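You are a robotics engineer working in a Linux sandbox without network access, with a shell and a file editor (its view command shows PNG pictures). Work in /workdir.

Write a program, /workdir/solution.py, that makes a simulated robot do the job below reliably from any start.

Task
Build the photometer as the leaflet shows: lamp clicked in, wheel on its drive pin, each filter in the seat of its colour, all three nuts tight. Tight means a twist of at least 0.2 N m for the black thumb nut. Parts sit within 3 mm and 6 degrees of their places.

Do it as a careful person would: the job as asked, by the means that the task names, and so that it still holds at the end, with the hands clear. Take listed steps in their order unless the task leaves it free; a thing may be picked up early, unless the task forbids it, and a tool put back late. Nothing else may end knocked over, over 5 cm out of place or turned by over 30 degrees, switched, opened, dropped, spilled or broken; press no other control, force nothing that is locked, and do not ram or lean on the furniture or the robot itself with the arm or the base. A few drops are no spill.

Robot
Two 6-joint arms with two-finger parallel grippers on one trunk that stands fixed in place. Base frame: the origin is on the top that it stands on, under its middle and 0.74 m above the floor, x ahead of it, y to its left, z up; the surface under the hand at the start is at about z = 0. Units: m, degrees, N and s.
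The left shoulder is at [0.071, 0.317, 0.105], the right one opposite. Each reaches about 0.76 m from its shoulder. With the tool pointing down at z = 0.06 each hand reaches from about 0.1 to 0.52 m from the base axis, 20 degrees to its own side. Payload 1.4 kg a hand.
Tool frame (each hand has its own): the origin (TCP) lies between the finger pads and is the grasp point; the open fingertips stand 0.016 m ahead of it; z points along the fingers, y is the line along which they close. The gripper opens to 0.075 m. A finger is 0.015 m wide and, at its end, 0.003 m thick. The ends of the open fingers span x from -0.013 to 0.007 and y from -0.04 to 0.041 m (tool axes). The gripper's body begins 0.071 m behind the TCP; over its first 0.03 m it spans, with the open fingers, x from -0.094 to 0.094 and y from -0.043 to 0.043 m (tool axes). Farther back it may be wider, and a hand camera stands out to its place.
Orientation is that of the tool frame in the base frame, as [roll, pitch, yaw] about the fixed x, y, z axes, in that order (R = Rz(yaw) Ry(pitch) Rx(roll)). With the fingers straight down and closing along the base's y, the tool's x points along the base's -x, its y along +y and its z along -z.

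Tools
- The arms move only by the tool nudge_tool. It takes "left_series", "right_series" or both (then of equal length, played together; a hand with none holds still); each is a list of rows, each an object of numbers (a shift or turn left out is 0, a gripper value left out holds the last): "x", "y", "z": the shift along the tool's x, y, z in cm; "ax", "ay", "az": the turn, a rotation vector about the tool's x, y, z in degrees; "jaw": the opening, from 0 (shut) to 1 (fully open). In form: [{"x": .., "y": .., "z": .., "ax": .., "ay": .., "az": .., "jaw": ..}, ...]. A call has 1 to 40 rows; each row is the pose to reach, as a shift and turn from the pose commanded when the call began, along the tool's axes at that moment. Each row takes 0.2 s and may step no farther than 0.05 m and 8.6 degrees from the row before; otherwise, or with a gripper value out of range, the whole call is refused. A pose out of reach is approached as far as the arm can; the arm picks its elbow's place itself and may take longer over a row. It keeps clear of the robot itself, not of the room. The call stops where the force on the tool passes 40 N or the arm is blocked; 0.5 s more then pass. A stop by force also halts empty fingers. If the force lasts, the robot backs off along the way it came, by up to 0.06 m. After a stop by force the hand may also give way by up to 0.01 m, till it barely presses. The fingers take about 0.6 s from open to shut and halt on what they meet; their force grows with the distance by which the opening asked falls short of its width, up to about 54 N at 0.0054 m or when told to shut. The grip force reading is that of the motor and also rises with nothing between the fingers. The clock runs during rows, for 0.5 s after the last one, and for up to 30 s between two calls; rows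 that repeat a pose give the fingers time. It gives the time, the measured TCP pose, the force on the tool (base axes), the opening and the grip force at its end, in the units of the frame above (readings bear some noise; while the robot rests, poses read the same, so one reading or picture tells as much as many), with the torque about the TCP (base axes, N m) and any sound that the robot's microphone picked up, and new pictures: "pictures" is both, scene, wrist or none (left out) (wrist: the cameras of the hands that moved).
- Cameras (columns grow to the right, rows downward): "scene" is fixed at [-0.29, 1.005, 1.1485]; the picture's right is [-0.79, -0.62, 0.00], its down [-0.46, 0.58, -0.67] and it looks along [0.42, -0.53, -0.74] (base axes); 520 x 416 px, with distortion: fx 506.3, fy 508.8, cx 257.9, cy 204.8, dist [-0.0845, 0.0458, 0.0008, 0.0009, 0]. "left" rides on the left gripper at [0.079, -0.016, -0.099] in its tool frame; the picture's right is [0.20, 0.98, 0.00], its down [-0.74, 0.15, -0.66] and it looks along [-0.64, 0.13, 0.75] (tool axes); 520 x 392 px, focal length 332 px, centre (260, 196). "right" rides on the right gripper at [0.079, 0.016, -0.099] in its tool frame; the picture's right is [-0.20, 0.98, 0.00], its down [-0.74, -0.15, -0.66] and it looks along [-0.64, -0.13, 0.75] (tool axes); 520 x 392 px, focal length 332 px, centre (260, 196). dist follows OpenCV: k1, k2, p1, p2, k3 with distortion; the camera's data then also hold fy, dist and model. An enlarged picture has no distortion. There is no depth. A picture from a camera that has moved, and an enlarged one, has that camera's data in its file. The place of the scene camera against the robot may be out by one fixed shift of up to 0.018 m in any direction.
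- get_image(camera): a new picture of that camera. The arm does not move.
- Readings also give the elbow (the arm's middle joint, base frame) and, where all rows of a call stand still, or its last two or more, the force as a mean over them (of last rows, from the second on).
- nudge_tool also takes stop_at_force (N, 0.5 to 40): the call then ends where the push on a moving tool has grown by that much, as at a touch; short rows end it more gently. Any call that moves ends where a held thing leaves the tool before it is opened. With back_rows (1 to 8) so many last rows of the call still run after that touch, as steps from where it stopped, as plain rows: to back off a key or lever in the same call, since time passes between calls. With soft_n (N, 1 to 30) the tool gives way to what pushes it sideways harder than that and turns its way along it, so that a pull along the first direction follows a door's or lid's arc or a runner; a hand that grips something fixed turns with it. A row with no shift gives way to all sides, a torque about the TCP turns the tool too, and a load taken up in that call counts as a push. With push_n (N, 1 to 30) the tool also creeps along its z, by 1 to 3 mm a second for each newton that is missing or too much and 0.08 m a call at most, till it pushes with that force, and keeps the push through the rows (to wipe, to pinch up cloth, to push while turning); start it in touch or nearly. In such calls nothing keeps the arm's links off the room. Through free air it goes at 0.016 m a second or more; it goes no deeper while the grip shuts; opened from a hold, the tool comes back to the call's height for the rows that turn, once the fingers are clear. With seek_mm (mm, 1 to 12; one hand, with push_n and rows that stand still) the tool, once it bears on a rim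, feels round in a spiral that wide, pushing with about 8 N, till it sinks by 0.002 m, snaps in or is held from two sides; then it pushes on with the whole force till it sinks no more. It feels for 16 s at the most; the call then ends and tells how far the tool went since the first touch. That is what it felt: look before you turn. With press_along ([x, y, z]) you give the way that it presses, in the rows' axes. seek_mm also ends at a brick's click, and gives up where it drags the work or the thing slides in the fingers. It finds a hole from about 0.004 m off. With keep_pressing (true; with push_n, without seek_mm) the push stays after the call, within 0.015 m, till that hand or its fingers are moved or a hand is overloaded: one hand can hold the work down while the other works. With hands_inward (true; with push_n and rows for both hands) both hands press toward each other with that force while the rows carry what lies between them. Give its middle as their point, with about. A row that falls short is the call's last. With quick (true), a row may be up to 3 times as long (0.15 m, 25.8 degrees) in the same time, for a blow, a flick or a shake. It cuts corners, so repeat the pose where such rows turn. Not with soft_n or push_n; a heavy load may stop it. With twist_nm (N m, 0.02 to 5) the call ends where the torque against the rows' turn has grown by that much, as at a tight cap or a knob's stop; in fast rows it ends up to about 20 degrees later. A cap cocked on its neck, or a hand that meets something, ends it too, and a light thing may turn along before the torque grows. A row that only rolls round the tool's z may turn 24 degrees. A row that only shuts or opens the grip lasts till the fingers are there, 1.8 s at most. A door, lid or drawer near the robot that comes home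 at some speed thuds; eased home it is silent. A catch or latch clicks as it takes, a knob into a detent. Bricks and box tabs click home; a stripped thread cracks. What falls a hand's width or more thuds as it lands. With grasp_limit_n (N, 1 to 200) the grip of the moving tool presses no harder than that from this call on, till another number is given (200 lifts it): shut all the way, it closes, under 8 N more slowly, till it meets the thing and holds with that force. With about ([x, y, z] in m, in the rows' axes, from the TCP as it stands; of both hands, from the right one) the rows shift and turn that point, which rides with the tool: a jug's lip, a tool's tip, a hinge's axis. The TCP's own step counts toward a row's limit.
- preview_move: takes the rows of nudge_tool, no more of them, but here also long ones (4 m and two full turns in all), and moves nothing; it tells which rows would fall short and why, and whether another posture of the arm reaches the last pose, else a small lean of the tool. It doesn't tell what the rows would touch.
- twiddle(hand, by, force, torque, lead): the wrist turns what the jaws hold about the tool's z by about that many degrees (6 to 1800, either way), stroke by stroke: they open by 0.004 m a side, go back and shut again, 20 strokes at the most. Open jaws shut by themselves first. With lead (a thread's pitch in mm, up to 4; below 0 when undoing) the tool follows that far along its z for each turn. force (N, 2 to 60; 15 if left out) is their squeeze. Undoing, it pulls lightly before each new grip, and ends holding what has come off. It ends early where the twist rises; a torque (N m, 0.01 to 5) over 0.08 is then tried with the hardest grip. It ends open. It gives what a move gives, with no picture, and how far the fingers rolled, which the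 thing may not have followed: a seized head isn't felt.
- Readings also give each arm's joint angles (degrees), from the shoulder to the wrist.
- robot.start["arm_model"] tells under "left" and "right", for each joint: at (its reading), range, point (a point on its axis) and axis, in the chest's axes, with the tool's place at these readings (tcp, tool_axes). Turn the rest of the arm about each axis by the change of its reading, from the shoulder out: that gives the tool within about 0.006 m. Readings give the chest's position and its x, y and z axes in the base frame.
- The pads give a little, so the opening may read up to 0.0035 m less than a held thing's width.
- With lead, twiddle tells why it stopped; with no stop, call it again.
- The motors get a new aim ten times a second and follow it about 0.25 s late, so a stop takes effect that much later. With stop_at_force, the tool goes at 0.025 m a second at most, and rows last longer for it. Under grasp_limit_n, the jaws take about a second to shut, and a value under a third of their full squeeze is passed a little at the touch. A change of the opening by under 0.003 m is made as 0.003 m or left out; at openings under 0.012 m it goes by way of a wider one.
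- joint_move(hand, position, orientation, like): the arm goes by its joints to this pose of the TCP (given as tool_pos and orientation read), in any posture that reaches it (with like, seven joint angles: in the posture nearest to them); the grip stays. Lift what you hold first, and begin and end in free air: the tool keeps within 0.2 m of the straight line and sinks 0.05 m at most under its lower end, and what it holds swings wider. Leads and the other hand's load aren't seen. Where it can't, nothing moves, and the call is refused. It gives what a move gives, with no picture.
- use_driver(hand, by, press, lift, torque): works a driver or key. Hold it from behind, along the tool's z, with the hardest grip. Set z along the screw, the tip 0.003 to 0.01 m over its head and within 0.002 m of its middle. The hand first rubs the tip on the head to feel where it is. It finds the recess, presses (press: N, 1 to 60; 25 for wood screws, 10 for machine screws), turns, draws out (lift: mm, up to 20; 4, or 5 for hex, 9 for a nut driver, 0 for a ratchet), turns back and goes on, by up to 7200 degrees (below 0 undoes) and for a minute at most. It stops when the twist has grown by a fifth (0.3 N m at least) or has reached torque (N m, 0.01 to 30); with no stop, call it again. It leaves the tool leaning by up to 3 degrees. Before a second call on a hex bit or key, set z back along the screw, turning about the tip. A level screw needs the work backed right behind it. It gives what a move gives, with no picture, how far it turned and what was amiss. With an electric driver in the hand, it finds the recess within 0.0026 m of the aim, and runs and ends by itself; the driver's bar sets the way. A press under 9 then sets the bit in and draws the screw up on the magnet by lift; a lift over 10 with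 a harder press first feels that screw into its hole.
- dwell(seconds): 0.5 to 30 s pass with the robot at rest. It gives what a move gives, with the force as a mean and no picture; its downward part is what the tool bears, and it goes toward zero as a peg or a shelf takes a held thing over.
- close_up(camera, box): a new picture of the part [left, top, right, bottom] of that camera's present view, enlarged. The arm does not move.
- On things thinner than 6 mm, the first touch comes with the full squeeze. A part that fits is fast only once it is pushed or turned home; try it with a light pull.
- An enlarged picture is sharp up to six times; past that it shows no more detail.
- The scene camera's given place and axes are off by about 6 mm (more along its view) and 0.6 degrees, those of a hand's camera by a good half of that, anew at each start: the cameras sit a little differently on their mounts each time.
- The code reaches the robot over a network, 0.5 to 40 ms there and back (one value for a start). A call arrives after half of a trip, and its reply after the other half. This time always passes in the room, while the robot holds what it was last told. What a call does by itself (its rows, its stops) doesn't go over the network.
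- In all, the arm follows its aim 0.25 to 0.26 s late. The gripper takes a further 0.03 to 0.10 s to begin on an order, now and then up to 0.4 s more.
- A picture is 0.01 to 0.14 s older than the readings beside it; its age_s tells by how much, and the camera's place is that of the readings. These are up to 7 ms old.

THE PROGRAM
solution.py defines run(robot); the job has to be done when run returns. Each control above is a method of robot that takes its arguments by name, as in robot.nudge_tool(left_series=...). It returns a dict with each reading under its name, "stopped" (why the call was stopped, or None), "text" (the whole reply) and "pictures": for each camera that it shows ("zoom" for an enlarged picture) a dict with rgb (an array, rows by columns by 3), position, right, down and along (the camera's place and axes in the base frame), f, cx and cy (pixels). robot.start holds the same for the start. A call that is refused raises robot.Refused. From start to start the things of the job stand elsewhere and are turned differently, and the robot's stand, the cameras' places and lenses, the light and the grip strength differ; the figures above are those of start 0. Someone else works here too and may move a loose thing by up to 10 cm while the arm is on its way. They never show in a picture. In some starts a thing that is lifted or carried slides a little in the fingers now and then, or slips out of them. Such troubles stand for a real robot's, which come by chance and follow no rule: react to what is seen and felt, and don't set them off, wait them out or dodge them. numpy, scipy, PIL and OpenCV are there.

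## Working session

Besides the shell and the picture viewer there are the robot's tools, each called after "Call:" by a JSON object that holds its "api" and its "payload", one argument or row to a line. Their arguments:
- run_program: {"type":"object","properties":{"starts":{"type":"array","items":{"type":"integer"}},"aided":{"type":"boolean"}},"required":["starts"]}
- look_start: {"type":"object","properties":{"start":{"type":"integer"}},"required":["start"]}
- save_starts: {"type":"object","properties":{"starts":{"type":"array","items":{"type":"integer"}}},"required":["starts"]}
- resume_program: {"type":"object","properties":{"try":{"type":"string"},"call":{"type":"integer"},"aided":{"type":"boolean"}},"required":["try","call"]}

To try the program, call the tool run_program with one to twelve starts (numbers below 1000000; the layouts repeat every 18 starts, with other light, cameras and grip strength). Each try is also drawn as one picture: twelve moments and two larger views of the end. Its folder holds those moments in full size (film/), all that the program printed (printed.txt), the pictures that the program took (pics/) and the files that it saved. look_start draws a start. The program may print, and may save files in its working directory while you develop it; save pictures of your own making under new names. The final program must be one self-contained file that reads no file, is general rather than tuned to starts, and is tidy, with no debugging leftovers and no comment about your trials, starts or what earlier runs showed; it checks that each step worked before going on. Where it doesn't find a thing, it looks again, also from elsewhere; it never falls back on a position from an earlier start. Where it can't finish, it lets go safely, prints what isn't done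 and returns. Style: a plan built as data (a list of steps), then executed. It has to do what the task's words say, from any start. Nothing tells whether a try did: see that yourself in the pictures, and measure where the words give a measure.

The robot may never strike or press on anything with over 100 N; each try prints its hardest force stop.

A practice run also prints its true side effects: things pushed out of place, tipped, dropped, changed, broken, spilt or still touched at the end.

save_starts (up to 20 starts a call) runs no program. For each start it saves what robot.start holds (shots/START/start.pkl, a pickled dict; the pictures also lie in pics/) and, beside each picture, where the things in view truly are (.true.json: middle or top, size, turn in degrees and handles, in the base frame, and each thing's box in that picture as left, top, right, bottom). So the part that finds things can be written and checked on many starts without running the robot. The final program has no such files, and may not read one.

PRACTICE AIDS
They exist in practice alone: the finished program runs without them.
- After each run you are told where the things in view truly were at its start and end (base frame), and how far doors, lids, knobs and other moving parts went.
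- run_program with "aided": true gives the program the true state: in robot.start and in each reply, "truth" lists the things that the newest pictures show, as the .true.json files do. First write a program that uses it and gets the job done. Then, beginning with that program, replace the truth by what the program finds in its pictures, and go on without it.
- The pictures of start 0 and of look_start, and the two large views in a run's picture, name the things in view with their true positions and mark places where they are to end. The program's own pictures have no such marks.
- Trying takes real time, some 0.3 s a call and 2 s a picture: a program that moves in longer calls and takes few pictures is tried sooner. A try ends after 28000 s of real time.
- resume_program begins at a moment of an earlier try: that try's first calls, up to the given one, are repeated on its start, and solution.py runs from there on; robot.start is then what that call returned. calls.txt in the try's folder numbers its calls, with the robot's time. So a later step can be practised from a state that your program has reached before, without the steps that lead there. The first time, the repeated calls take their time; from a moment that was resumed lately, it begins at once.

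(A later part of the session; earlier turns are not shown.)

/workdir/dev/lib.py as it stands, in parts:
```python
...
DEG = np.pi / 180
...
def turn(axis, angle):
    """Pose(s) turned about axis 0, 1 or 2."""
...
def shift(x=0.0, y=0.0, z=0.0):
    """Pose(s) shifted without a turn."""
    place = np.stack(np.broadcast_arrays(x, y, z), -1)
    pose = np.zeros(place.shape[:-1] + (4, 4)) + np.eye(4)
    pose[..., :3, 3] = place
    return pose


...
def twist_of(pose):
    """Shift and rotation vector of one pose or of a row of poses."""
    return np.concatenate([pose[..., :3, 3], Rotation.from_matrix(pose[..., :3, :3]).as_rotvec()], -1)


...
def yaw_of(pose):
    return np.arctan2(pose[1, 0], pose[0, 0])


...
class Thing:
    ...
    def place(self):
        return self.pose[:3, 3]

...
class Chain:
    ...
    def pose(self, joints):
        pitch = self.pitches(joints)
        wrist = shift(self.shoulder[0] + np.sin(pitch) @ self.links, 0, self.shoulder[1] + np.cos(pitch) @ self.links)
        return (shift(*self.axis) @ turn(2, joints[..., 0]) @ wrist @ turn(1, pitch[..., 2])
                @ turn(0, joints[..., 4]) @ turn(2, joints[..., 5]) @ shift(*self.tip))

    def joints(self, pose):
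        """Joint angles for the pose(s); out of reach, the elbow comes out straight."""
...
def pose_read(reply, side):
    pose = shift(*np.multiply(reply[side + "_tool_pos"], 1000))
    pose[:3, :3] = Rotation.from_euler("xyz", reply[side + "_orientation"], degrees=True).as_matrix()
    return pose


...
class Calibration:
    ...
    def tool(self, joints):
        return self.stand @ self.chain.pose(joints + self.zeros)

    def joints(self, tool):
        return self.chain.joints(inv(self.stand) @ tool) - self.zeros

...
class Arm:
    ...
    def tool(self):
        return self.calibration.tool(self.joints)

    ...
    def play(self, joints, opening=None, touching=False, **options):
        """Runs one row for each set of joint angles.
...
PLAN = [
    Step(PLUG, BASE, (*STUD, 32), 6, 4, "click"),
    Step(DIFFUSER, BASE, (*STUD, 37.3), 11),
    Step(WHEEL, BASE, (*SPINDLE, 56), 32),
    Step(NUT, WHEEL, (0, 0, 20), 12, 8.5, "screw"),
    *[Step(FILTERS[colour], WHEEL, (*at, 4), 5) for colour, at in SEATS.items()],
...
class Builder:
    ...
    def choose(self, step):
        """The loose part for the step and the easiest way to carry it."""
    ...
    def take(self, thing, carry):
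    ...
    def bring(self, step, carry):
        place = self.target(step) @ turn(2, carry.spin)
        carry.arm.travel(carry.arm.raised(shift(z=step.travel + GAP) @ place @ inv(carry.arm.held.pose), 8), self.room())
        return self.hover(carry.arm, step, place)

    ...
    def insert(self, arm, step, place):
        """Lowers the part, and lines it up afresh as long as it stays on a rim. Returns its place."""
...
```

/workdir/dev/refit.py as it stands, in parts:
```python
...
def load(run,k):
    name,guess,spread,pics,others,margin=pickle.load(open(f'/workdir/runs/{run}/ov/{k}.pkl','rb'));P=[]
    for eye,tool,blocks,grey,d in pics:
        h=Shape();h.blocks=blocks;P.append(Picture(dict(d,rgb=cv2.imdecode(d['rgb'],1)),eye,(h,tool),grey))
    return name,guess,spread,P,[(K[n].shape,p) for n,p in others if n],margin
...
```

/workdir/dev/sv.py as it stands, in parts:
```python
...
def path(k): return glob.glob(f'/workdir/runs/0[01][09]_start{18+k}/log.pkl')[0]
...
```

Call:
{"api": "run_program", "payload": {
  "starts": [18,21,22,23,24,27]
}}

```text
start 18: the program ran to its end; ended at 144 s after 97 calls; force stops 0; side effects: none; picture: runs/019_start18/film.png
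truly, at the start (base frame, m): white lamp diffuser middle [0.372, -0.059, 0.011], turned -126.0 degrees; filter wheel middle [0.441, 0.468, 0.01], turned -36.0 degrees; red colour filter middle [0.238, 0.467, 0.012], turned -74.0 degrees; orange colour filter middle [0.174, 0.5, 0.012], turned -74.0 degrees; yellow colour filter middle [0.21, 0.563, 0.012], turned -74.0 degrees; green colour filter middle [0.202, 0.404, 0.012], turned -74.0 degrees; blue colour filter middle [0.252, 0.419, 0.012], turned -74.0 degrees; purple colour filter middle [0.188, 0.452, 0.012], turned -74.0 degrees; white colour filter middle [0.224, 0.515, 0.012], turned -74.0 degrees; spacer tube middle [0.343, -0.1, 0.028], turned -126.0 degrees; spacer tube middle [0.314, -0.14, 0.028], turned -126.0 degrees; blue vial bridge middle [0.463, -0.283, 0.012], turned 89.0 degrees; brown standard vial middle [0.5, -0.063, 0.027], turned -14.0 degrees; black sensor hood middle [0.361, 0.668, 0.031], turned 41.0 degrees; brass lamp plug middle [0.359, 0.012, 0.012], turned -126.0 degrees; black thumb nut middle [0.33, -0.029, 0.012], turned -126.0 degrees
truly, at the end (base frame, m): white lamp diffuser middle [0.372, -0.059, 0.011], turned -126.0 degrees; filter wheel middle [0.441, 0.468, 0.01], turned -36.0 degrees; red colour filter middle [0.238, 0.467, 0.012], turned -74.0 degrees; orange colour filter middle [0.174, 0.5, 0.012], turned -74.0 degrees; yellow colour filter middle [0.21, 0.563, 0.012], turned -74.0 degrees; green colour filter middle [0.202, 0.404, 0.012], turned -74.0 degrees; teal colour filter middle [0.16, 0.548, 0.012], turned -74.0 degrees; blue colour filter middle [0.252, 0.419, 0.012], turned -74.0 degrees; purple colour filter middle [0.188, 0.452, 0.012],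 turned -74.0 degrees; white colour filter middle [0.224, 0.515, 0.012], turned -74.0 degrees; spacer tube middle [0.343, -0.1, 0.028], turned -126.0 degrees; spacer tube middle [0.314, -0.14, 0.028], turned -126.0 degrees; blue vial bridge middle [0.463, -0.283, 0.012], turned 89.0 degrees; brown standard vial middle [0.5, -0.063, 0.027], turned -14.0 degrees; black sensor hood middle [0.361, 0.668, 0.031], turned 41.0 degrees; brass lamp plug middle [0.387, -0.022, 0.012], turned -133.0 degrees
step 0 the lamp plug is not where it was

start 21: the program ran to its end; ended at 145 s after 100 calls; force stops 0; side effects: none; picture: runs/019_start21/film.png
truly, at the start (base frame, m): white lamp diffuser middle [0.191, -0.03, 0.011], turned -88.0 degrees; filter wheel middle [0.443, 0.45, 0.01], turned -35.0 degrees; red colour filter middle [0.287, 0.474, 0.012], turned -85.0 degrees; orange colour filter middle [0.231, 0.52, 0.012], turned -85.0 degrees; yellow colour filter middle [0.279, 0.574, 0.012], turned -85.0 degrees; green colour filter middle [0.239, 0.42, 0.012], turned -85.0 degrees; teal colour filter middle [0.227, 0.57, 0.012], turned -85.0 degrees; blue colour filter middle [0.291, 0.424, 0.012], turned -85.0 degrees; purple colour filter middle [0.235, 0.47, 0.012], turned -85.0 degrees; white colour filter middle [0.283, 0.524, 0.012], turned -85.0 degrees; spacer tube middle [0.193, -0.08, 0.028], turned -88.0 degrees; spacer tube middle [0.195, -0.13, 0.028], turned -88.0 degrees; blue vial bridge middle [0.541, -0.021, 0.012], turned 110.0 degrees; brown standard vial middle [0.407, -0.213, 0.027], turned -144.0 degrees; black sensor hood middle [0.49, 0.622, 0.031], turned -27.0 degrees; brass lamp plug middle [0.138, 0.018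, 0.012], turned -88.0 degrees
truly, at the end (base frame, m): white lamp diffuser middle [0.191, -0.03, 0.011], turned -88.0 degrees; teal colour filter middle [0.227, 0.57, 0.012], turned -85.0 degrees; blue colour filter middle [0.291, 0.424, 0.012], turned -85.0 degrees; spacer tube middle [0.193, -0.08, 0.028], turned -88.0 degrees; spacer tube middle [0.195, -0.13, 0.028], turned -88.0 degrees; blue vial bridge middle [0.541, -0.021, 0.012], turned 110.0 degrees; brass lamp plug middle [0.164, 0.004, 0.012], turned -84.0 degrees; black thumb nut middle [0.139, -0.032, 0.012], turned -88.0 degrees; black thumb nut middle [0.141, -0.082, 0.012], turned -88.0 degrees; black thumb nut middle [0.143, -0.132, 0.012], turned -88.0 degrees; steel parts tray middle [0.166, -0.056, 0.006], turned -88.0 degrees; photometer base middle [0.335, 0.2, 0.05], turned -90.0 degrees
step 0 the lamp plug is not where it was

start 22: the program did not end by itself; ended at 134 s after 94 calls; force stops 0; side effects: none; picture: runs/019_start22/film.png
truly, at the start (base frame, m): filter wheel middle [0.46, 0.253, 0.01], turned -46.0 degrees; red colour filter middle [0.296, 0.24, 0.012], turned -90.0 degrees; orange colour filter middle [0.244, 0.29, 0.012], turned -90.0 degrees; yellow colour filter middle [0.296, 0.34, 0.012], turned -90.0 degrees; green colour filter middle [0.244, 0.19, 0.012], turned -90.0 degrees; teal colour filter middle [0.244, 0.34, 0.012], turned -90.0 degrees; blue colour filter middle [0.296, 0.19, 0.012], turned -90.0 degrees; purple colour filter middle [0.244, 0.24, 0.012], turned -90.0 degrees; white colour filter middle [0.296, 0.29, 0.012], turned -90.0 degrees; spacer tube middle [0.326, -0.353, 0.028], turned -86.0 degrees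; blue vial bridge middle [0.591, -0.277, 0.012], turned -49.0 degrees; brown standard vial middle [0.473, -0.198, 0.027], turned 120.0 degrees; black sensor hood middle [0.216, 0.435, 0.031], turned -23.0 degrees; black thumb nut middle [0.267, -0.257, 0.012], turned -86.0 degrees; black thumb nut middle [0.271, -0.307, 0.012], turned -86.0 degrees; black thumb nut middle [0.274, -0.357, 0.012], turned -86.0 degrees
truly, at the end (base frame, m): white lamp diffuser middle [0.319, -0.253, 0.011], turned -86.0 degrees; filter wheel middle [0.46, 0.253, 0.01], turned -46.0 degrees; red colour filter middle [0.296, 0.24, 0.012], turned -90.0 degrees; orange colour filter middle [0.244, 0.29, 0.012], turned -90.0 degrees; yellow colour filter middle [0.296, 0.34, 0.012], turned -90.0 degrees; green colour filter middle [0.244, 0.19, 0.012], turned -90.0 degrees; teal colour filter middle [0.244, 0.34, 0.012], turned -90.0 degrees; blue colour filter middle [0.296, 0.19, 0.012], turned -90.0 degrees; purple colour filter middle [0.244, 0.24, 0.012], turned -90.0 degrees; white colour filter middle [0.296, 0.29, 0.012], turned -90.0 degrees; spacer tube middle [0.323, -0.303, 0.028], turned -86.0 degrees; spacer tube middle [0.326, -0.353, 0.028], turned -86.0 degrees; blue vial bridge middle [0.591, -0.277, 0.012], turned -49.0 degrees; brown standard vial middle [0.473, -0.198, 0.027], turned 120.0 degrees; black sensor hood middle [0.216, 0.435, 0.031], turned -23.0 degrees; brass lamp plug middle [0.264, -0.207, 0.012], turned -86.0 degrees

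start 23: the program did not end by itself; ended at 131 s after 91 calls; force stops 0; side effects: none; picture: runs/019_start23/film.png
truly, at the start (base frame, m): white lamp diffuser middle [0.285, -0.37, 0.011], turned -75.0 degrees; filter wheel middle [0.381, 0.118, 0.01], turned 11.0 degrees; red colour filter middle [0.201, 0.12, 0.012], turned -85.0 degrees; orange colour filter middle [0.145, 0.165, 0.012], turned -85.0 degrees; green colour filter middle [0.154, 0.065, 0.012], turned -85.0 degrees; blue colour filter middle [0.206, 0.07, 0.012], turned -85.0 degrees; purple colour filter middle [0.149, 0.115, 0.012], turned -85.0 degrees; spacer tube middle [0.298, -0.419, 0.028], turned -75.0 degrees; spacer tube middle [0.311, -0.467, 0.028], turned -75.0 degrees; blue vial bridge middle [0.441, -0.344, 0.012], turned -12.0 degrees; brown standard vial middle [0.536, -0.397, 0.027], turned -100.0 degrees; black sensor hood middle [0.45, 0.313, 0.031], turned -89.0 degrees; brass lamp plug middle [0.222, -0.335, 0.012], turned -75.0 degrees; black thumb nut middle [0.235, -0.383, 0.012], turned -75.0 degrees; black thumb nut middle [0.248, -0.432, 0.012], turned -75.0 degrees; black thumb nut middle [0.26, -0.48, 0.012], turned -75.0 degrees
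truly, at the end (base frame, m): white lamp diffuser middle [0.285, -0.37, 0.011], turned -75.0 degrees; filter wheel middle [0.381, 0.118, 0.01], turned 11.0 degrees; yellow colour filter middle [0.192, 0.219, 0.012], turned -85.0 degrees; green colour filter middle [0.154, 0.065, 0.012], turned -85.0 degrees; blue colour filter middle [0.206, 0.07, 0.012], turned -85.0 degrees; white colour filter middle [0.197, 0.169, 0.012], turned -85.0 degrees; spacer tube middle [0.298, -0.419, 0.028], turned -75.0 degrees; spacer tube middle [0.311, -0.467, 0.028], turned -75.0 degrees; blue vial bridge middle [0.441, -0.344, 0.012], turned -12.0 degrees; brown standard vial middle [0.536, -0.397, 0.027], turned -100.0 degrees; black sensor hood middle [0.45, 0.313, 0.031], turned -89.0 degrees; brass lamp plug middle [0.222, -0.335, 0.012], turned -75.0 degrees; black thumb nut middle [0.235, -0.383, 0.012], turned -75.0 degrees; black thumb nut middle [0.248, -0.432, 0.012], turned -75.0 degrees; black thumb nut middle [0.26, -0.48, 0.012], turned -75.0 degrees; photometer base middle [0.335, -0.1, 0.05], turned -90.0 degrees

start 24: the program ran to its end; ended at 306 s after 227 calls; force stops 0; side effects: ph nut is still touched; picture: runs/019_start24/film.png
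truly, at the start (base frame, m): white lamp diffuser middle [0.281, -0.053, 0.011], turned -118.0 degrees; filter wheel middle [0.449, 0.474, 0.01], turned -5.0 degrees; red colour filter middle [0.15, 0.489, 0.012], turned -117.0 degrees; orange colour filter middle [0.127, 0.558, 0.012], turned -117.0 degrees; yellow colour filter middle [0.196, 0.578, 0.012], turned -117.0 degrees; green colour filter middle [0.081, 0.469, 0.012], turned -117.0 degrees; teal colour filter middle [0.15, 0.602, 0.012], turned -117.0 degrees; blue colour filter middle [0.128, 0.445, 0.012], turned -117.0 degrees; purple colour filter middle [0.104, 0.513, 0.012], turned -117.0 degrees; white colour filter middle [0.173, 0.534, 0.012], turned -117.0 degrees; spacer tube middle [0.257, -0.097, 0.028], turned -118.0 degrees; spacer tube middle [0.233, -0.141, 0.028], turned -118.0 degrees; blue vial bridge middle [0.441, 0.105, 0.012], turned -176.0 degrees; brown standard vial middle [0.082, 0.147, 0.027], turned 159.0 degrees; black sensor hood middle [0.364, 0.6, 0.031], turned -105.0 degrees; brass lamp plug middle [0.259, 0.016, 0.012], turned -118.0 degrees
truly, at the end (base frame, m): white lamp diffuser middle [0.284, 0.232, 0.044], turned 133.0 degrees; filter wheel middle [0.285, 0.279, 0.066], turned -90.0 degrees; red colour filter middle [0.15, 0.489, 0.012], turned -117.0 degrees; orange colour filter middle [0.127, 0.558, 0.012], turned -117.0 degrees; yellow colour filter middle [0.196, 0.578, 0.012], turned -117.0 degrees; green colour filter middle [0.081, 0.469, 0.012], turned -117.0 degrees; teal colour filter middle [0.15, 0.602, 0.012], turned -117.0 degrees; blue colour filter middle [0.128, 0.445, 0.012], turned -117.0 degrees; purple colour filter middle [0.104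, 0.513, 0.012], turned -117.0 degrees; white colour filter middle [0.173, 0.534, 0.012], turned -117.0 degrees; spacer tube middle [0.257, -0.097, 0.028], turned -118.0 degrees; spacer tube middle [0.233, -0.141, 0.028], turned -118.0 degrees; blue vial bridge middle [0.441, 0.105, 0.012], turned -176.0 degrees; brown standard vial middle [0.082, 0.147, 0.027], turned 159.0 degrees; black sensor hood middle [0.364, 0.6, 0.031], turned -105.0 degrees; black thumb nut middle [0.235, -0.028, 0.012], turned -118.0 degrees
step 3 the thumb nut slipped out

start 27: the program ran to its end; ended at 317 s after 221 calls; force stops 0; side effects: ph nut is still touched; picture: runs/019_start27/film.png
truly, at the start (base frame, m): white lamp diffuser middle [0.302, -0.354, 0.011], turned -89.0 degrees; filter wheel middle [0.447, 0.248, 0.01], turned 90.0 degrees; red colour filter middle [0.273, 0.134, 0.012], turned -92.0 degrees; orange colour filter middle [0.223, 0.185, 0.012], turned -92.0 degrees; green colour filter middle [0.22, 0.085, 0.012], turned -92.0 degrees; blue colour filter middle [0.272, 0.084, 0.012], turned -92.0 degrees; purple colour filter middle [0.221, 0.135, 0.012], turned -92.0 degrees; white colour filter middle [0.275, 0.184, 0.012], turned -92.0 degrees; spacer tube middle [0.303, -0.404, 0.028], turned -89.0 degrees; spacer tube middle [0.304, -0.454, 0.028], turned -89.0 degrees; blue vial bridge middle [0.494, -0.376, 0.012], turned 125.0 degrees; black sensor hood middle [0.278, 0.366, 0.031], turned -164.0 degrees; brass lamp plug middle [0.249, -0.305, 0.012], turned -89.0 degrees; black thumb nut middle [0.25, -0.355, 0.012], turned -89.0 degrees; black thumb nut middle [0.251, -0.405, 0.012], turned -89.0 degrees; black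 thumb nut middle [0.252, -0.455, 0.012], turned -89.0 degrees
truly, at the end (base frame, m): white lamp diffuser middle [0.335, -0.118, 0.044], turned -67.0 degrees; filter wheel middle [0.334, -0.07, 0.066], turned -90.0 degrees; red colour filter middle [0.273, 0.134, 0.012], turned -92.0 degrees; orange colour filter middle [0.223, 0.185, 0.012], turned -92.0 degrees; yellow colour filter middle [0.276, 0.234, 0.012], turned -92.0 degrees; green colour filter middle [0.22, 0.085, 0.012], turned -92.0 degrees; teal colour filter middle [0.224, 0.235, 0.012], turned -92.0 degrees; blue colour filter middle [0.272, 0.084, 0.012], turned -92.0 degrees; purple colour filter middle [0.221, 0.135, 0.012], turned -92.0 degrees; white colour filter middle [0.275, 0.184, 0.012], turned -92.0 degrees; spacer tube middle [0.298, -0.403, 0.028], turned -88.0 degrees; spacer tube middle [0.304, -0.454, 0.028], turned -89.0 degrees; blue vial bridge middle [0.494, -0.376, 0.012], turned 125.0 degrees; black sensor hood middle [0.278, 0.366, 0.031], turned -164.0 degrees; black thumb nut middle [0.25, -0.355, 0.012], turned -89.0 degrees; black thumb nut middle [0.335, -0.07, 0.092], turned -29.0 degrees
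/workdir/dev/lib.py:482: RuntimeWarning: invalid value encountered in sqrt
  rivals = np.unique(np.round(tries @ axes * np.sqrt(squares) / cell)[:, -2:], axis=0, return_index=True)[1]
step 3 the thumb nut slipped out
```

```bash
cd /workdir/runs; free -m; cat /sys/fs/cgroup/memory.max 2>/dev/null; cat 019_start22/printed.txt; tail -3 019_start22/log.txt | cut -c1-200; for s in 24 27; do sed -n '/STEP 3/,$p' 019_start$s/log.txt | cut -c1-280 | tail -32|head -24; done; sed -n '/STEP 0/,$p' 019_start18/log.txt | head -5 | cut -c1-200;  sed -n '/STEP 1/,/STEP 2/p' 019_start27/log.txt | cut -c1-200
```

```text
               total        used        free      shared  buff/cache   available
Mem:            3987         368        3542          13         302        3619
Swap:              0           0           0
#92 133s l travel<tour 15 p[280.2  65.8 159.3] F[ 1.3 -2.7  1.9] T[0.01, 0.09, 0.01] o75.1 
  fit31 find_base base q0.86 n398 at[331.   -2.9   0.2] d[-0.2 -0.5  0.2 -0.1 -0.1 -0.1]
  fit32 find_base base q0.86 n398 at[331.   -2.9   0.2] d[-0.  0.  0. -0.  0.  0.]
#210 288s l move<hover 2 p[286.6 274.3 110.7] F[4.1 1.  1.3] T[-0.03, 0.05, -0.02] o26.0 
#211 289s l move<settle 2 p[287.7 275.1 108.9] F[-2.7 -0.8 -0.1] T[-0.05, 0.05, 0.04] o26.0 
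#212 291s l lower<insert 4 p[286.6 275.1 105.4] F[0.6 0.2 4.2] T[-0.01, 0.0, 0.0] o26.0 {'stop_at_force': 16} stopped in row 4 (left hand): the force on the tool changed by as much as was asked; the commanded pose now lies on the row's line, as far along as the tool got
  fit71 line_up thumb nut q0.78 n102 at[274.4 282.5  88. ] d[ 0.1  0.  -0.1  0.   0.  -0. ]
  fit72 see_guide wheel q0.91 n857 at[275.2 283.9  56.1] d[1.  0.5 0.1 0.  0.2 0.1]
#215 294s l move<hover 4 p[288.1 274.6 118.6] F[-3.  -0.3 -2.6] T[0.01, -0.01, 0.03] o26.0 
  fit73 line_up thumb nut q0.78 n102 at[275.5 281.9 101.5] d[-0.2 -0.1  0.2  0.1 -0.1  0. ]
  fit74 see_guide wheel q0.91 n1009 at[274.7 283.5  56.4] d[ 0.5  0.2  0.4 -0.   0.2 -0. ]
#218 296s l move<settle 2 p[286.  276.  114.9] F[-0.5  0.   1.6] T[-0.07, 0.07, 0.02] o26.0 
#219 297s l move<settle 2 p[287.2 276.5 111.8] F[ 3.  -0.7  1.6] T[-0.06, 0.06, 0.02] o26.0 
  fit75 line_up thumb nut q0.79 n102 at[274.6 283.9  94.8] d[-0.   0.   0.  -0.1  0.  -0. ]
  fit76 see_guide wheel q0.90 n928 at[275.3 284.1  56.3] d[1.1 0.8 0.3 0.1 0.2 0. ]
#222 299s l move<hover 2 p[287.8 277.3 110.8] F[3.8 0.1 1.3] T[-0.02, 0.01, 0.04] o26.0 
#223 300s l move<settle 2 p[287.9 276.2 108.8] F[2.8 0.8 1.2] T[-0.06, 0.03, -0.05] o26.0 
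#224 301s l lower<insert 4 p[287.9 277.6 101.4] F[ 2.8 -1.9  5.1] T[-0.06, 0.13, -0.04] o26.0 {'stop_at_force': 16}
  fit77 line_up thumb nut q0.79 n102 at[275.6 284.9  84. ] d[ 0.  -0.  -0.3  0.3 -0.7  0. ]
  fit78 see_guide wheel q0.91 n852 at[275.2 284.5  56.3] d[1.1 1.2 0.3 0.  0.1 0.2]
#227 306s l screw<carry_out 12 p[291.  300.  102.2] F[0.5 0.9 0.8] T[-0.06, 0.0, 0.0] o0.0  stopped in row 12 (left hand): the held thing left the tool; the commanded pose is now the measured one
Traceback (most recent call last):
  File "solution.py", line 9, in run
    try: b.carry_out(step)
         ~~~~~~~~~~~^^^^^^
  File "/workdir/dev/lib.py", line 1315, in carry_out
    getattr(self, step.fastening)(arm, step, place)
#204 292s r move<settle 2 p[ 248.8 -400.6   23.8] F[-0.3  0.3  1.2] T[0.09, 0.02, -0.01] o42.8 
#205 294s r set_fingers<take 1 p[ 249.1 -400.9   23.4] F[ 3.8 -1.2  0.1] T[0.05, 0.03, -0.01] o25.2 {'grasp_limit_n': 40}
#206 296s r move<take 5 p[ 251.8 -402.2   46.3] F[ 0.5 -0.1 -3.2] T[0.02, -0.05, -0.01] o25.2 
#207 298s r move<take 5 p[ 253.1 -402.9   86.7] F[-0.3  1.1 -1.8] T[-0.01, -0.06, -0.06] o25.2 
#208 302s r travel<bring 17 p[338.7 -78.9 131.6] F[-5.2 -3.6 -3.4] T[0.04, -0.03, 0.07] o25.2 
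#209 304s r move<hover 3 p[338.2 -81.2 122.2] F[-3.4 -3.6 -2.5] T[0.0, 0.04, 0.05] o25.2 
  fit68 line_up thumb nut q0.85 n101 at[335.5 -61.2 101.8] d[ 0.4  0.2  0.4 -0.2 -0.7  0. ]
  fit69 see_guide wheel q0.91 n960 at[338.4 -60.3  55.7] d[ 0.1 -0.4 -0.3  0.1  0.1  0. ]
#212 306s r move<settle 2 p[341.5 -79.7 117.7] F[ 0.1 -0.3  1.9] T[-0.01, 0.05, 0.03] o25.2 
#213 307s r move<settle 2 p[341.5 -80.7 115.5] F[0.9 0.7 1.3] T[-0.07, 0.03, 0.02] o25.2 
  fit70 line_up thumb nut q0.84 n101 at[339.  -60.8  95.1] d[ 0.  -0.   0.  -0.   0.1  0. ]
  fit71 see_guide wheel q0.91 n914 at[338.2 -60.3  55.5] d[-0.1 -0.5 -0.5  0.1  0.2 -0.1]
#216 309s r move<hover 2 p[340.3 -81.6 111.4] F[3.3 3.1 1.2] T[-0.05, 0.03, 0.03] o25.2 
#217 310s r move<settle 2 p[340.5 -80.6 111.2] F[-2.9 -2.8 -1.5] T[-0.07, -0.01, 0.01] o25.2 
#218 312s r lower<insert 4 p[341.1 -80.  104. ] F[-1.1  0.6  1.7] T[-0.18, -0.12, -0.01] o25.2 {'stop_at_force': 16}
  fit72 line_up thumb nut q0.84 n101 at[338.8 -59.9  83.5] d[ 0.2  0.1 -0.2 -0.1 -0.3  0. ]
  fit73 see_guide wheel q0.87 n886 at[338.  -60.2  55.6] d[-0.3 -0.3 -0.4 -0.1  0.3 -0. ]
#221 317s r screw<carry_out 12 p[332.8 -59.6 103.7] F[2.7 3.7 2.9] T[-0.03, 0.0, 0.01] o0.0  stopped in row 12 (right hand): the held thing left the tool; the commanded pose is now the measured one
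Traceback (most recent call last):
  File "solution.py", line 9, in run
    try: b.carry_out(step)
         ~~~~~~~~~~~^^^^^^
  File "/workdir/dev/lib.py", line 1315, in carry_out
    getattr(self, step.fastening)(arm, step, place)
STEP 0 lamp plug
#91 139s l travel<take 23 p[355.5  -0.5  99.6] F[-4.9  3.8 -2.8] T[-0.03, 0.02, -0.01] o33.8 
  fit36 measure lamp plug q0.88 n104 at[345.9  10.5   3.6] d[-2.5  1.3  3.3 -0.  -0.1  0. ]
  fit37 measure lamp plug q0.97 n104 at[345.6  10.1   5. ] d[-0.3 -0.4  1.3 -0.  -0.1  0. ]
#95 143s l move<take 6 p[352.    3.4  48.4] F[0.6 0.2 1.2] T[0.0, 0.04, -0.05] o33.8 
STEP 1 diffuser
#128 183s r travel<take 8 p[ 304.3 -343.7   95.9] F[ 3.3 -2.   0.8] T[0.0, -0.04, -0.08] o43.1 
  fit43 measure diffuser q0.55 n105 at[ 316.3 -347.2    5.8] d[-1.4 -0.5  5.3 -0.1  0.1 -0. ]
  fit44 measure diffuser q0.84 n105 at[ 316.2 -347.4    5.3] d[-0.1 -0.2 -0.5 -0.3 -0.   0. ]
#132 188s r move<take 6 p[ 294.8 -345.8   44.8] F[0.7 1.5 2.5] T[0.06, 0.05, -0.08] o43.1 
#133 189s r move<take 2 p[ 299.3 -346.2   38. ] F[-0.5 -1.1  1.2] T[0.04, 0.03, 0.02] o43.1 
  fit45 measure diffuser q0.85 n105 at[ 316.8 -348.     5.3] d[ 0.6 -0.7 -0.  -0.3 -0.1  0. ]
#135 190s r move<take 3 p[ 298.6 -346.3   25.9] F[ 0.6 -1.   2.1] T[0.04, 0.05, 0.06] o43.1 
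#136 191s r move<settle 2 p[ 298.6 -345.7   22.1] F[-0.5  0.   2. ] T[0.09, 0.02, 0.03] o43.1 
#137 193s r set_fingers<take 1 p[ 299.  -346.7   21.4] F[-2.6  1.8  0.5] T[-0.01, -0.02, 0.04] o24.9 {'grasp_limit_n': 40}
#138 195s r move<take 5 p[ 299.5 -346.5   45.1] F[ 0.4  0.4 -2.6] T[0.02, -0.01, 0.02] o24.9 
#139 197s r move<take 5 p[ 299.7 -347.2   84.8] F[-0.1 -0.4 -1.2] T[0.01, -0.08, -0.01] o24.9 
#140 200s r travel<bring 11 p[ 335.3 -121.4   86.5] F[-2.9 -1.1  0.7] T[0.08, 0.0, 0.04] o24.9 
#141 201s r move<hover 3 p[ 333.2 -123.3   80.6] F[-0.2  0.1  1.1] T[0.01, 0.03, 0.03] o24.9 
  fit46 line_up diffuser q0.85 n65 at[ 339.4 -109.7   63.4] d[ 0.2 -1.2  0.1 -0.5 -0.4  0. ]
  fit47 see_guide base q0.85 n332 at[340.  -91.4  -1. ] d[-0.2 -1.8 -1.   0.2 -0.2 -0.2]
#144 203s r move<settle 2 p[ 334.4 -124.    72. ] F[-1.9  0.1  1.2] T[-0.04, 0.04, 0.02] o24.9 
  fit48 line_up diffuser q0.91 n66 at[ 340.8 -110.4   55. ] d[-0.   0.1  0.1 -0.   0.  -0. ]
  fit49 see_guide base q0.87 n316 at[339.7 -91.6  -0.8] d[-0.6 -2.  -0.8  0.1 -0.2 -0.3]
#147 205s r move<hover 2 p[ 334.5 -123.6   70.4] F[-0.3 -0.5  1.7] T[-0.02, 0.0, 0.0] o24.9 
#148 206s r move<settle 2 p[ 334.  -123.6   66. ] F[1.6 1.4 0.9] T[-0.07, 0.06, 0.01] o24.9 
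#149 208s r move<settle 2 p[ 334.1 -123.1   66.2] F[-0.7 -0.4  0. ] T[-0.03, 0.0, 0.01] o24.9 
#150 209s r move<settle 2 p[ 335.4 -122.3   67.5] F[-1.3 -1.1 -2.5] T[-0.02, -0.06, 0.08] o24.9 
#151 210s r lower<insert 5 p[ 332.9 -121.9   54.5] F[0.  0.1 1.9] T[-0.02, 0.05, 0.06] o24.9 {'stop_at_force': 16}
#152 211s r lower<insert 2 p[ 333.4 -122.7   53.4] F[-4.4 -2.7  5. ] T[-0.01, -0.12, 0.02] o24.9 {'stop_at_force': 16}
  fit50 line_up diffuser q0.93 n50 at[ 339.9 -109.1   36.4] d[ 0.   0.  -0.   0.1 -0.  -0. ]
  fit51 see_guide base q0.86 n330 at[339.7 -91.2  -0.9] d[-0.5 -1.6 -0.9  0.1 -0.2 -0.1]
#155 213s r let_go<carry_out 1 p[ 333.3 -122.4   53.7] F[2.7 0.3 3.8] T[-0.08, -0.02, 0.02] o24.9 
#156 214s r set_fingers<let_go 1 p[ 333.3 -123.    53.4] F[0.6 0.3 1.2] T[-0.01, 0.02, 0.03] o33.9 
#157 216s r move<let_go 5 p[ 334.  -123.    69.8] F[-0.2 -0.5 -1.7] T[0.03, -0.02, 0.02] o33.9 
#158 217s r set_fingers<check 1 p[ 334.3 -123.    70.6] F[-0.8 -1.1 -1.7] T[0.01, -0.05, 0.04] o39.8 
  fit52 see_guide base q0.88 n351 at[339.7 -91.   -0.2] d[-0.6 -1.4 -0.2  0.2 -0.1 -0.2]
  fit53 check diffuser q0.86 n95 at[ 339.8 -109.    37.3] d[-0.4 -0.   0.2  0.   0.2 -0. ]
== checkpoint 2 call 160 t=217 wall=848
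STEP 2 wheel
```

```bash
cd /workdir/runs; tail -2 019_start27/calls.txt | cut -c1-1500; cd ../dev; python - <<'E'
import pickle,numpy as np
from lib import *
np.set_printoptions(precision=1,suppress=True,linewidth=200)
for s in (24,27):
    st=pickle.load(open(f'../runs/019_start{s}/ck/3.pkl','rb'))
    for c,*_ in st['arms']: print(s,c.zeros/DEG,c.errors.reshape(3,6)[0]*[3,3,3,1,1,1])
E
```

```text
220 312.3 s close_up
221 316.8 s nudge_tool
24 [ 0.   0.5 -0.6  3.  -0.5  2.2] [ 0.8  2.  -4.   0.2 -0.8  0.4]
24 [0.  0.4 0.2 1.  0.7 1.8] [-0.8 -2.   0.8 -0.4 -0.5  0.5]
27 [ 0.2 -0.2  1.   3.2  1.1  0.9] [ 3.6  7.   2.3  0.7 -0.2  2.3]
27 [ 0.2  0.3 -0.5 -3.5 -0.6  4.3] [-3.6 -7.   0.4 -0.6 -0.5  2. ]
```

View /workdir/runs/019_start27/film.png

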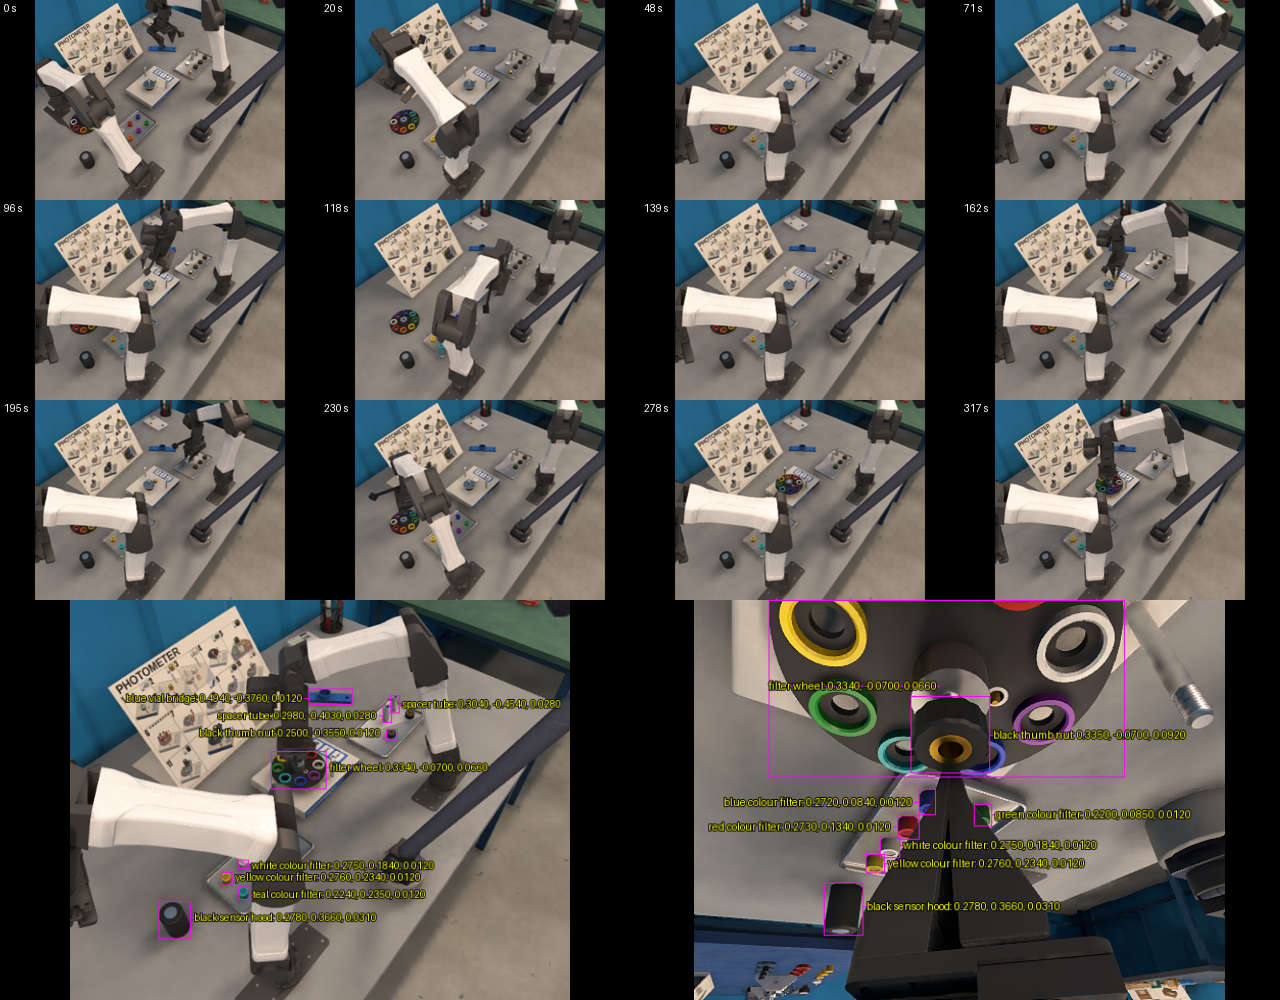

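```bash
cat > /workdir/solution.py <<'E'
import sys; sys.path.insert(0,'/workdir/dev')
import lib as M,hooks,pickle,time
from lib import *
def off(T): d=twist_of(T);d[3:]/=DEG;return d
def run(robot):
    r=hooks.Dev(robot,M);b,_=hooks.load(r,M,'019_start27/ck/3.pkl')
    step=PLAN[3]
    thing,carry=b.choose(step);arm=carry.arm
    b.take(thing,carry);place=b.insert(arm,step,b.bring(step,carry))
    grip=inv(arm.held.pose);r.say('grip',off(arm.held.pose@turn(2,-yaw_of(carry.grip))))
    def rows(z,a,c,st=7.9): return list(arm.calibration.joints(shift(z=z)@place@turn(2,np.linspace(a,c,int(abs(a-c)/st)+2)[1:]*DEG)@grip))
    for a in range(0,90,7):
        arm.play(rows(8.5,a,a+7),touching=True);r.say(off(inv(place)@arm.tool@inv(grip)),arm.joints/DEG)
E
grep "checkpoint 3" /workdir/runs/019_start27/log.txt
```

```text
== checkpoint 3 call 193 t=270 wall=913
```

Call:
{"api": "resume_program", "payload": {
  "try": "019_start27",
  "call": 193
}}

```text
start 27: the program ran to its end; ended at 316 s after 42 calls; force stops 0; side effects: ph nut is still touched; picture: runs/020_start27/film.png
truly, at the start (base frame, m): white lamp diffuser middle [0.302, -0.354, 0.011], turned -89.0 degrees; filter wheel middle [0.447, 0.248, 0.01], turned 90.0 degrees; red colour filter middle [0.273, 0.134, 0.012], turned -92.0 degrees; orange colour filter middle [0.223, 0.185, 0.012], turned -92.0 degrees; green colour filter middle [0.22, 0.085, 0.012], turned -92.0 degrees; blue colour filter middle [0.272, 0.084, 0.012], turned -92.0 degrees; purple colour filter middle [0.221, 0.135, 0.012], turned -92.0 degrees; white colour filter middle [0.275, 0.184, 0.012], turned -92.0 degrees; spacer tube middle [0.303, -0.404, 0.028], turned -89.0 degrees; spacer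 tube middle [0.304, -0.454, 0.028], turned -89.0 degrees; blue vial bridge middle [0.494, -0.376, 0.012], turned 125.0 degrees; black sensor hood middle [0.278, 0.366, 0.031], turned -164.0 degrees; brass lamp plug middle [0.249, -0.305, 0.012], turned -89.0 degrees; black thumb nut middle [0.25, -0.355, 0.012], turned -89.0 degrees; black thumb nut middle [0.251, -0.405, 0.012], turned -89.0 degrees; black thumb nut middle [0.252, -0.455, 0.012], turned -89.0 degrees
truly, at the end (base frame, m): white lamp diffuser middle [0.335, -0.118, 0.044], turned -67.0 degrees; filter wheel middle [0.334, -0.07, 0.066], turned -90.0 degrees; orange colour filter middle [0.223, 0.185, 0.012], turned -92.0 degrees; yellow colour filter middle [0.276, 0.234, 0.012], turned -92.0 degrees; green colour filter middle [0.22, 0.085, 0.012], turned -92.0 degrees; teal colour filter middle [0.224, 0.235, 0.012], turned -92.0 degrees; blue colour filter middle [0.272, 0.084, 0.012], turned -92.0 degrees; purple colour filter middle [0.221, 0.135, 0.012], turned -92.0 degrees; white colour filter middle [0.275, 0.184, 0.012], turned -92.0 degrees; spacer tube middle [0.298, -0.403, 0.028], turned -86.0 degrees; spacer tube middle [0.304, -0.454, 0.028], turned -89.0 degrees; blue vial bridge middle [0.494, -0.376, 0.012], turned 125.0 degrees; black sensor hood middle [0.278, 0.366, 0.031], turned -164.0 degrees; black thumb nut middle [0.25, -0.355, 0.012], turned -89.0 degrees; black thumb nut middle [0.335, -0.07, 0.093], turned 60.0 degrees; black thumb nut middle [0.252, -0.455, 0.012], turned -89.0 degrees
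```

```bash
cd /workdir/runs; cut -c1-200 $(ls -d 0*|tail -1)/log.txt | tail -34
```

```text
  fit7 see_guide wheel q0.89 n899 at[337.2 -58.9  56.1] d[-1.1  1.   0.1  0.2  0.2  0.1]
#217 303s r move<hover 2 p[341.5 -77.9 113.8] F[4.9 3.6 2. ] T[-0.06, 0.03, -0.01] o25.2 
#218 304s r move<settle 2 p[341.9 -78.6 112. ] F[3.9 3.3 2.2] T[-0.09, 0.0, 0.03] o25.2 
#219 305s r move<settle 2 p[341.2 -77.4 112.1] F[-1.6 -1.2 -2.4] T[0.0, 0.04, 0.02] o25.2 
#220 306s r lower<insert 4 p[341.6 -78.2 105.5] F[2.9 2.5 1.2] T[-0.05, 0.0, -0.05] o25.2 {'stop_at_force': 16}
  fit8 line_up thumb nut q0.82 n103 at[338.  -59.2  84.5] d[ 0.2  0.1 -0.1 -0.2 -0.   0. ]
  fit9 see_guide wheel q0.88 n899 at[337.6 -59.5  55.7] d[-0.7  0.3 -0.3  0.   0.3  0.1]
grip [  4.   -0.2  20.9 165.6 -60.3 -14. ]
#223 307s r run<<module> 1 p[341.6 -77.2 105.5] F[-5.4 -4.7 -2.9] T[-0.04, -0.05, -0.06] o24.9 
[ 0.8 -0.2  8.4 -0.2 -0.2  5. ] [ 39.   23.   80.4  70.2  -1.3 -10.4]
#224 308s r run<<module> 1 p[341.9 -77.3 105.6] F[3.1 2.2 0.7] T[-0.03, -0.01, -0.02] o24.9 
[ 0.5 -0.4  8.5 -0.1 -0.2 12.8] [ 39.2  22.9  80.5  70.4  -2.6 -17.9]
#225 308s r run<<module> 1 p[341.8 -77.3 105.8] F[4.  2.6 1.4] T[-0.05, -0.01, -0.04] o24.9 
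[ 0.1 -0.3  8.7  0.  -0.3 19.8] [ 39.4  22.8  80.6  70.8  -3.9 -24.6]
#226 309s r run<<module> 1 p[342.3 -76.7 106.7] F[-1.8 -1.  -1. ] T[-0.03, -0.07, -0.03] o24.9 
[ 0.5 -0.4  9.6  0.  -0.4 26.7] [ 39.7  22.8  80.4  71.4  -4.9 -31.2]
#227 310s r run<<module> 1 p[342.3 -76.  105.7] F[3.2 2.1 0.9] T[0.01, -0.05, -0.03] o24.9 
[ 0.8 -0.1  8.7  0.  -0.4 33.7] [ 40.   22.8  80.6  71.7  -6.  -37.9]
#228 311s r run<<module> 1 p[342.2 -75.9 105.7] F[4.6 3.5 0.3] T[-0.01, 0.01, -0.06] o24.9 
[ 0.5 -0.1  8.7 -0.1 -0.4 41.2] [ 40.2  22.5  80.9  72.3  -6.8 -45.1]
#229 312s r run<<module> 1 p[342.2 -75.3 106.3] F[-2.8 -2.7 -3.2] T[0.02, -0.02, -0.03] o24.9 
[ 0.7  0.   9.3 -0.1 -0.4 47.7] [ 40.5  22.6  80.6  73.4  -7.6 -51.4]
#230 312s r run<<module> 1 p[342.1 -75.1 105.3] F[4.1 3.7 1.5] T[-0.02, -0.07, 0.0] o24.9 
[ 0.7 -0.   8.3 -0.2 -0.5 54.9] [ 40.6  22.3  81.2  73.8  -8.3 -58.4]
#231 313s r run<<module> 1 p[341.9 -74.8 106.2] F[-1.3 -1.2 -3.4] T[0.05, -0.03, -0.08] o24.9 
[ 0.5  0.1  9.2 -0.2 -0.3 61.8] [ 40.8  22.4  81.   75.2  -8.8 -65.2]
#232 314s r run<<module> 1 p[341.6 -74.5 106.3] F[-2.7 -2.1 -2.3] T[-0.03, -0.1, -0.08] o24.9 
[ 0.4  0.3  9.3 -0.  -0.3 68.8] [ 40.9  22.4  80.8  76.4  -9.4 -72.1]
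#233 314s r run<<module> 1 p[341.9 -74.5 105.2] F[4.4 3.7 0.9] T[0.02, -0.03, -0.05] o24.9 
[ 0.4 -0.4  8.3 -0.1 -0.5 75.6] [ 40.9  22.2  81.4  77.1  -9.8 -79.2]
#234 315s r run<<module> 1 p[341.4 -74.  105.2] F[ 1.9  0.9 -0.4] T[-0.03, -0.06, -0.04] o24.9 
[ 0.4 -0.   8.3 -0.1 -0.3 83.4] [ 41.1  22.2  81.4  78.5  -9.9 -86.8]
#235 316s r run<<module> 1 p[340.9 -74.  106.2] F[-2.2 -1.3 -3.1] T[-0.01, -0.07, 0.0] o24.9 
[ 0.1  0.   9.3 -0.2 -0.3 89.9] [ 41.1  21.9  81.5  79.7  -9.9 -93.5]
```

```bash
cat > /workdir/solution.py <<'E'
import sys; sys.path.insert(0,'/workdir/dev')
import lib as M,hooks,pickle,time
from lib import *
def off(T): d=twist_of(T);d[3:]/=DEG;return d
def run(robot):
    r=hooks.Dev(robot,M);b,_=hooks.load(r,M,'019_start27/ck/3.pkl');r.n=220
    arm=b.arms[1];arm.aim=pose_read(arm.reply,'right')
    place=shift(338.8,-59.9,75.6);grip=inv(shift(z=7.9)@place)@arm.tool
    def rows(z,a,c,st=7.9): return list(arm.calibration.joints(shift(z=z)@place@turn(2,np.linspace(a,c,int(abs(a-c)/st)+2)[1:]*DEG)@grip))
    for a in range(0,90,7):
        arm.play(rows(8.5,a,a+7),touching=True);r.say(off(inv(place)@arm.tool@inv(grip)))
E
```

```text
(no output)
```

Call:
{"api": "resume_program", "payload": {
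  "try": "019_start27",
  "call": 220
}}

```text
start 27: the program ran to its end; ended at 323 s after 13 calls; force stops 0; side effects: ph nut is still touched; picture: runs/021_start27/film.png
truly, at the start (base frame, m): white lamp diffuser middle [0.302, -0.354, 0.011], turned -89.0 degrees; filter wheel middle [0.447, 0.248, 0.01], turned 90.0 degrees; red colour filter middle [0.273, 0.134, 0.012], turned -92.0 degrees; orange colour filter middle [0.223, 0.185, 0.012], turned -92.0 degrees; green colour filter middle [0.22, 0.085, 0.012], turned -92.0 degrees; blue colour filter middle [0.272, 0.084, 0.012], turned -92.0 degrees; purple colour filter middle [0.221, 0.135, 0.012], turned -92.0 degrees; white colour filter middle [0.275, 0.184, 0.012], turned -92.0 degrees; spacer tube middle [0.303, -0.404, 0.028], turned -89.0 degrees; spacer tube middle [0.304, -0.454, 0.028], turned -89.0 degrees; blue vial bridge middle [0.494, -0.376, 0.012], turned 125.0 degrees; black sensor hood middle [0.278, 0.366, 0.031], turned -164.0 degrees; brass lamp plug middle [0.249, -0.305, 0.012], turned -89.0 degrees; black thumb nut middle [0.25, -0.355, 0.012], turned -89.0 degrees; black thumb nut middle [0.251, -0.405, 0.012], turned -89.0 degrees; black thumb nut middle [0.252, -0.455, 0.012], turned -89.0 degrees
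truly, at the end (base frame, m): white lamp diffuser middle [0.335, -0.118, 0.044], turned -67.0 degrees; filter wheel middle [0.334, -0.07, 0.066], turned -90.0 degrees; orange colour filter middle [0.223, 0.185, 0.012], turned -92.0 degrees; yellow colour filter middle [0.276, 0.234, 0.012], turned -92.0 degrees; green colour filter middle [0.22, 0.085, 0.012], turned -92.0 degrees; teal colour filter middle [0.224, 0.235, 0.012], turned -92.0 degrees; blue colour filter middle [0.272, 0.084, 0.012], turned -92.0 degrees; purple colour filter middle [0.221, 0.135, 0.012], turned -92.0 degrees; white colour filter middle [0.275, 0.184, 0.012], turned -92.0 degrees; spacer tube middle [0.298, -0.403, 0.028], turned -88.0 degrees; spacer tube middle [0.304, -0.454, 0.028], turned -89.0 degrees; blue vial bridge middle [0.494, -0.376, 0.012], turned 125.0 degrees; black sensor hood middle [0.278, 0.366, 0.031], turned -164.0 degrees; black thumb nut middle [0.25, -0.355, 0.012], turned -89.0 degrees; black thumb nut middle [0.335, -0.07, 0.092], turned -25.0 degrees; black thumb nut middle [0.252, -0.455, 0.012], turned -89.0 degrees
```

```bash
cd /workdir/runs; cut -c1-200 $(ls -d 0*|tail -1)/log.txt | tail -34
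```

```text
#221 313s r run<<module> 1 p[341.2 -79.4 104.1] F[1.2 1.6 2.5] T[-0.16, 0.01, -0.33] o25.2 
[-0.2  0.5  8.   0.2 -0.1  4.5]
#222 314s r run<<module> 1 p[341.4 -77.5 103.9] F[-2.5 -0.5  0.2] T[-0.24, -0.01, -0.63] o25.2 
[-0.4  2.5  7.9  0.6 -0.2  9.7]
#223 315s r run<<module> 1 p[342.5 -76.3 103.9] F[-1.4  0.9  1.5] T[-0.15, -0.16, -0.5] o25.8 
[ 0.3  3.7  8.   1.  -0.4 17.4]
#224 316s r run<<module> 1 p[343.  -76.6 103.8] F[-1.4 -0.4 -1.1] T[-0.11, -0.18, -0.3] o25.8 
[ 0.4  3.1  7.8  0.8 -0.4 26.2]
#225 316s r run<<module> 1 p[342.7 -76.5 103.8] F[-2.3 -1.1  0.1] T[-0.1, -0.17, -0.17] o25.8 
[-0.3  2.9  7.8  0.8 -0.4 32.6]
#226 317s r run<<module> 1 p[343.  -76.9 103.8] F[-7.  -3.4 -2.2] T[-0.05, -0.17, -0.22] o25.2 
[-0.3  2.2  7.8  0.6 -0.3 40. ]
#227 318s r run<<module> 1 p[342.7 -76.5 103.8] F[3.7 5.  4.6] T[-0.18, -0.05, -0.65] o24.9 
[-0.8  2.4  7.8  1.  -0.3 45.2]
#228 319s r run<<module> 1 p[342.5 -76.  103.6] F[2.1 4.  3.3] T[-0.01, -0.24, -0.55] o25.5 
[-1.2  2.6  7.6  1.  -0.3 51.9]
#229 320s r run<<module> 1 p[342.4 -76.6 103.4] F[-0.6  0.3  0.5] T[0.0, -0.2, -0.37] o25.8 
[-1.5  1.4  7.4  0.6 -0.1 60.1]
#230 321s r run<<module> 1 p[343.  -77.2 103.3] F[-0.5 -0.1  1. ] T[-0.04, -0.14, -0.23] o25.8 
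[-0.9  0.4  7.3  0.6 -0.1 67.4]
#231 322s r run<<module> 1 p[342.7 -76.  103.1] F[-0.4  0.   0.1] T[0.04, -0.14, -0.17] o25.2 
[-1.3  1.1  7.1  0.5 -0.1 75.7]
#232 323s r run<<module> 1 p[342.1 -75.2 103.4] F[-1.   1.7  0.1] T[-0.15, -0.12, -0.54] o24.9 
[-2.   1.7  7.4  0.9 -0.2 80.8]
#233 323s r run<<module> 1 p[341.8 -74.6 103.2] F[-0.5  0.7 -0.6] T[0.07, -0.11, -0.53] o25.5 
[-2.3  2.   7.2  0.9 -0.1 86.9]
```

```bash
cd /workdir; sed -i 's/for a in range(0,90,7):/for a in range(0,-70,-7):/; s/rows(8.5,a,a+7)/rows(8.5,a,a-7)/' solution.py; cat >> solution.py <<'E'
    for a in range(-70,30,7):
        arm.play(rows(8.5,a,a+7),touching=True)
E
```

```text
(no output)
```

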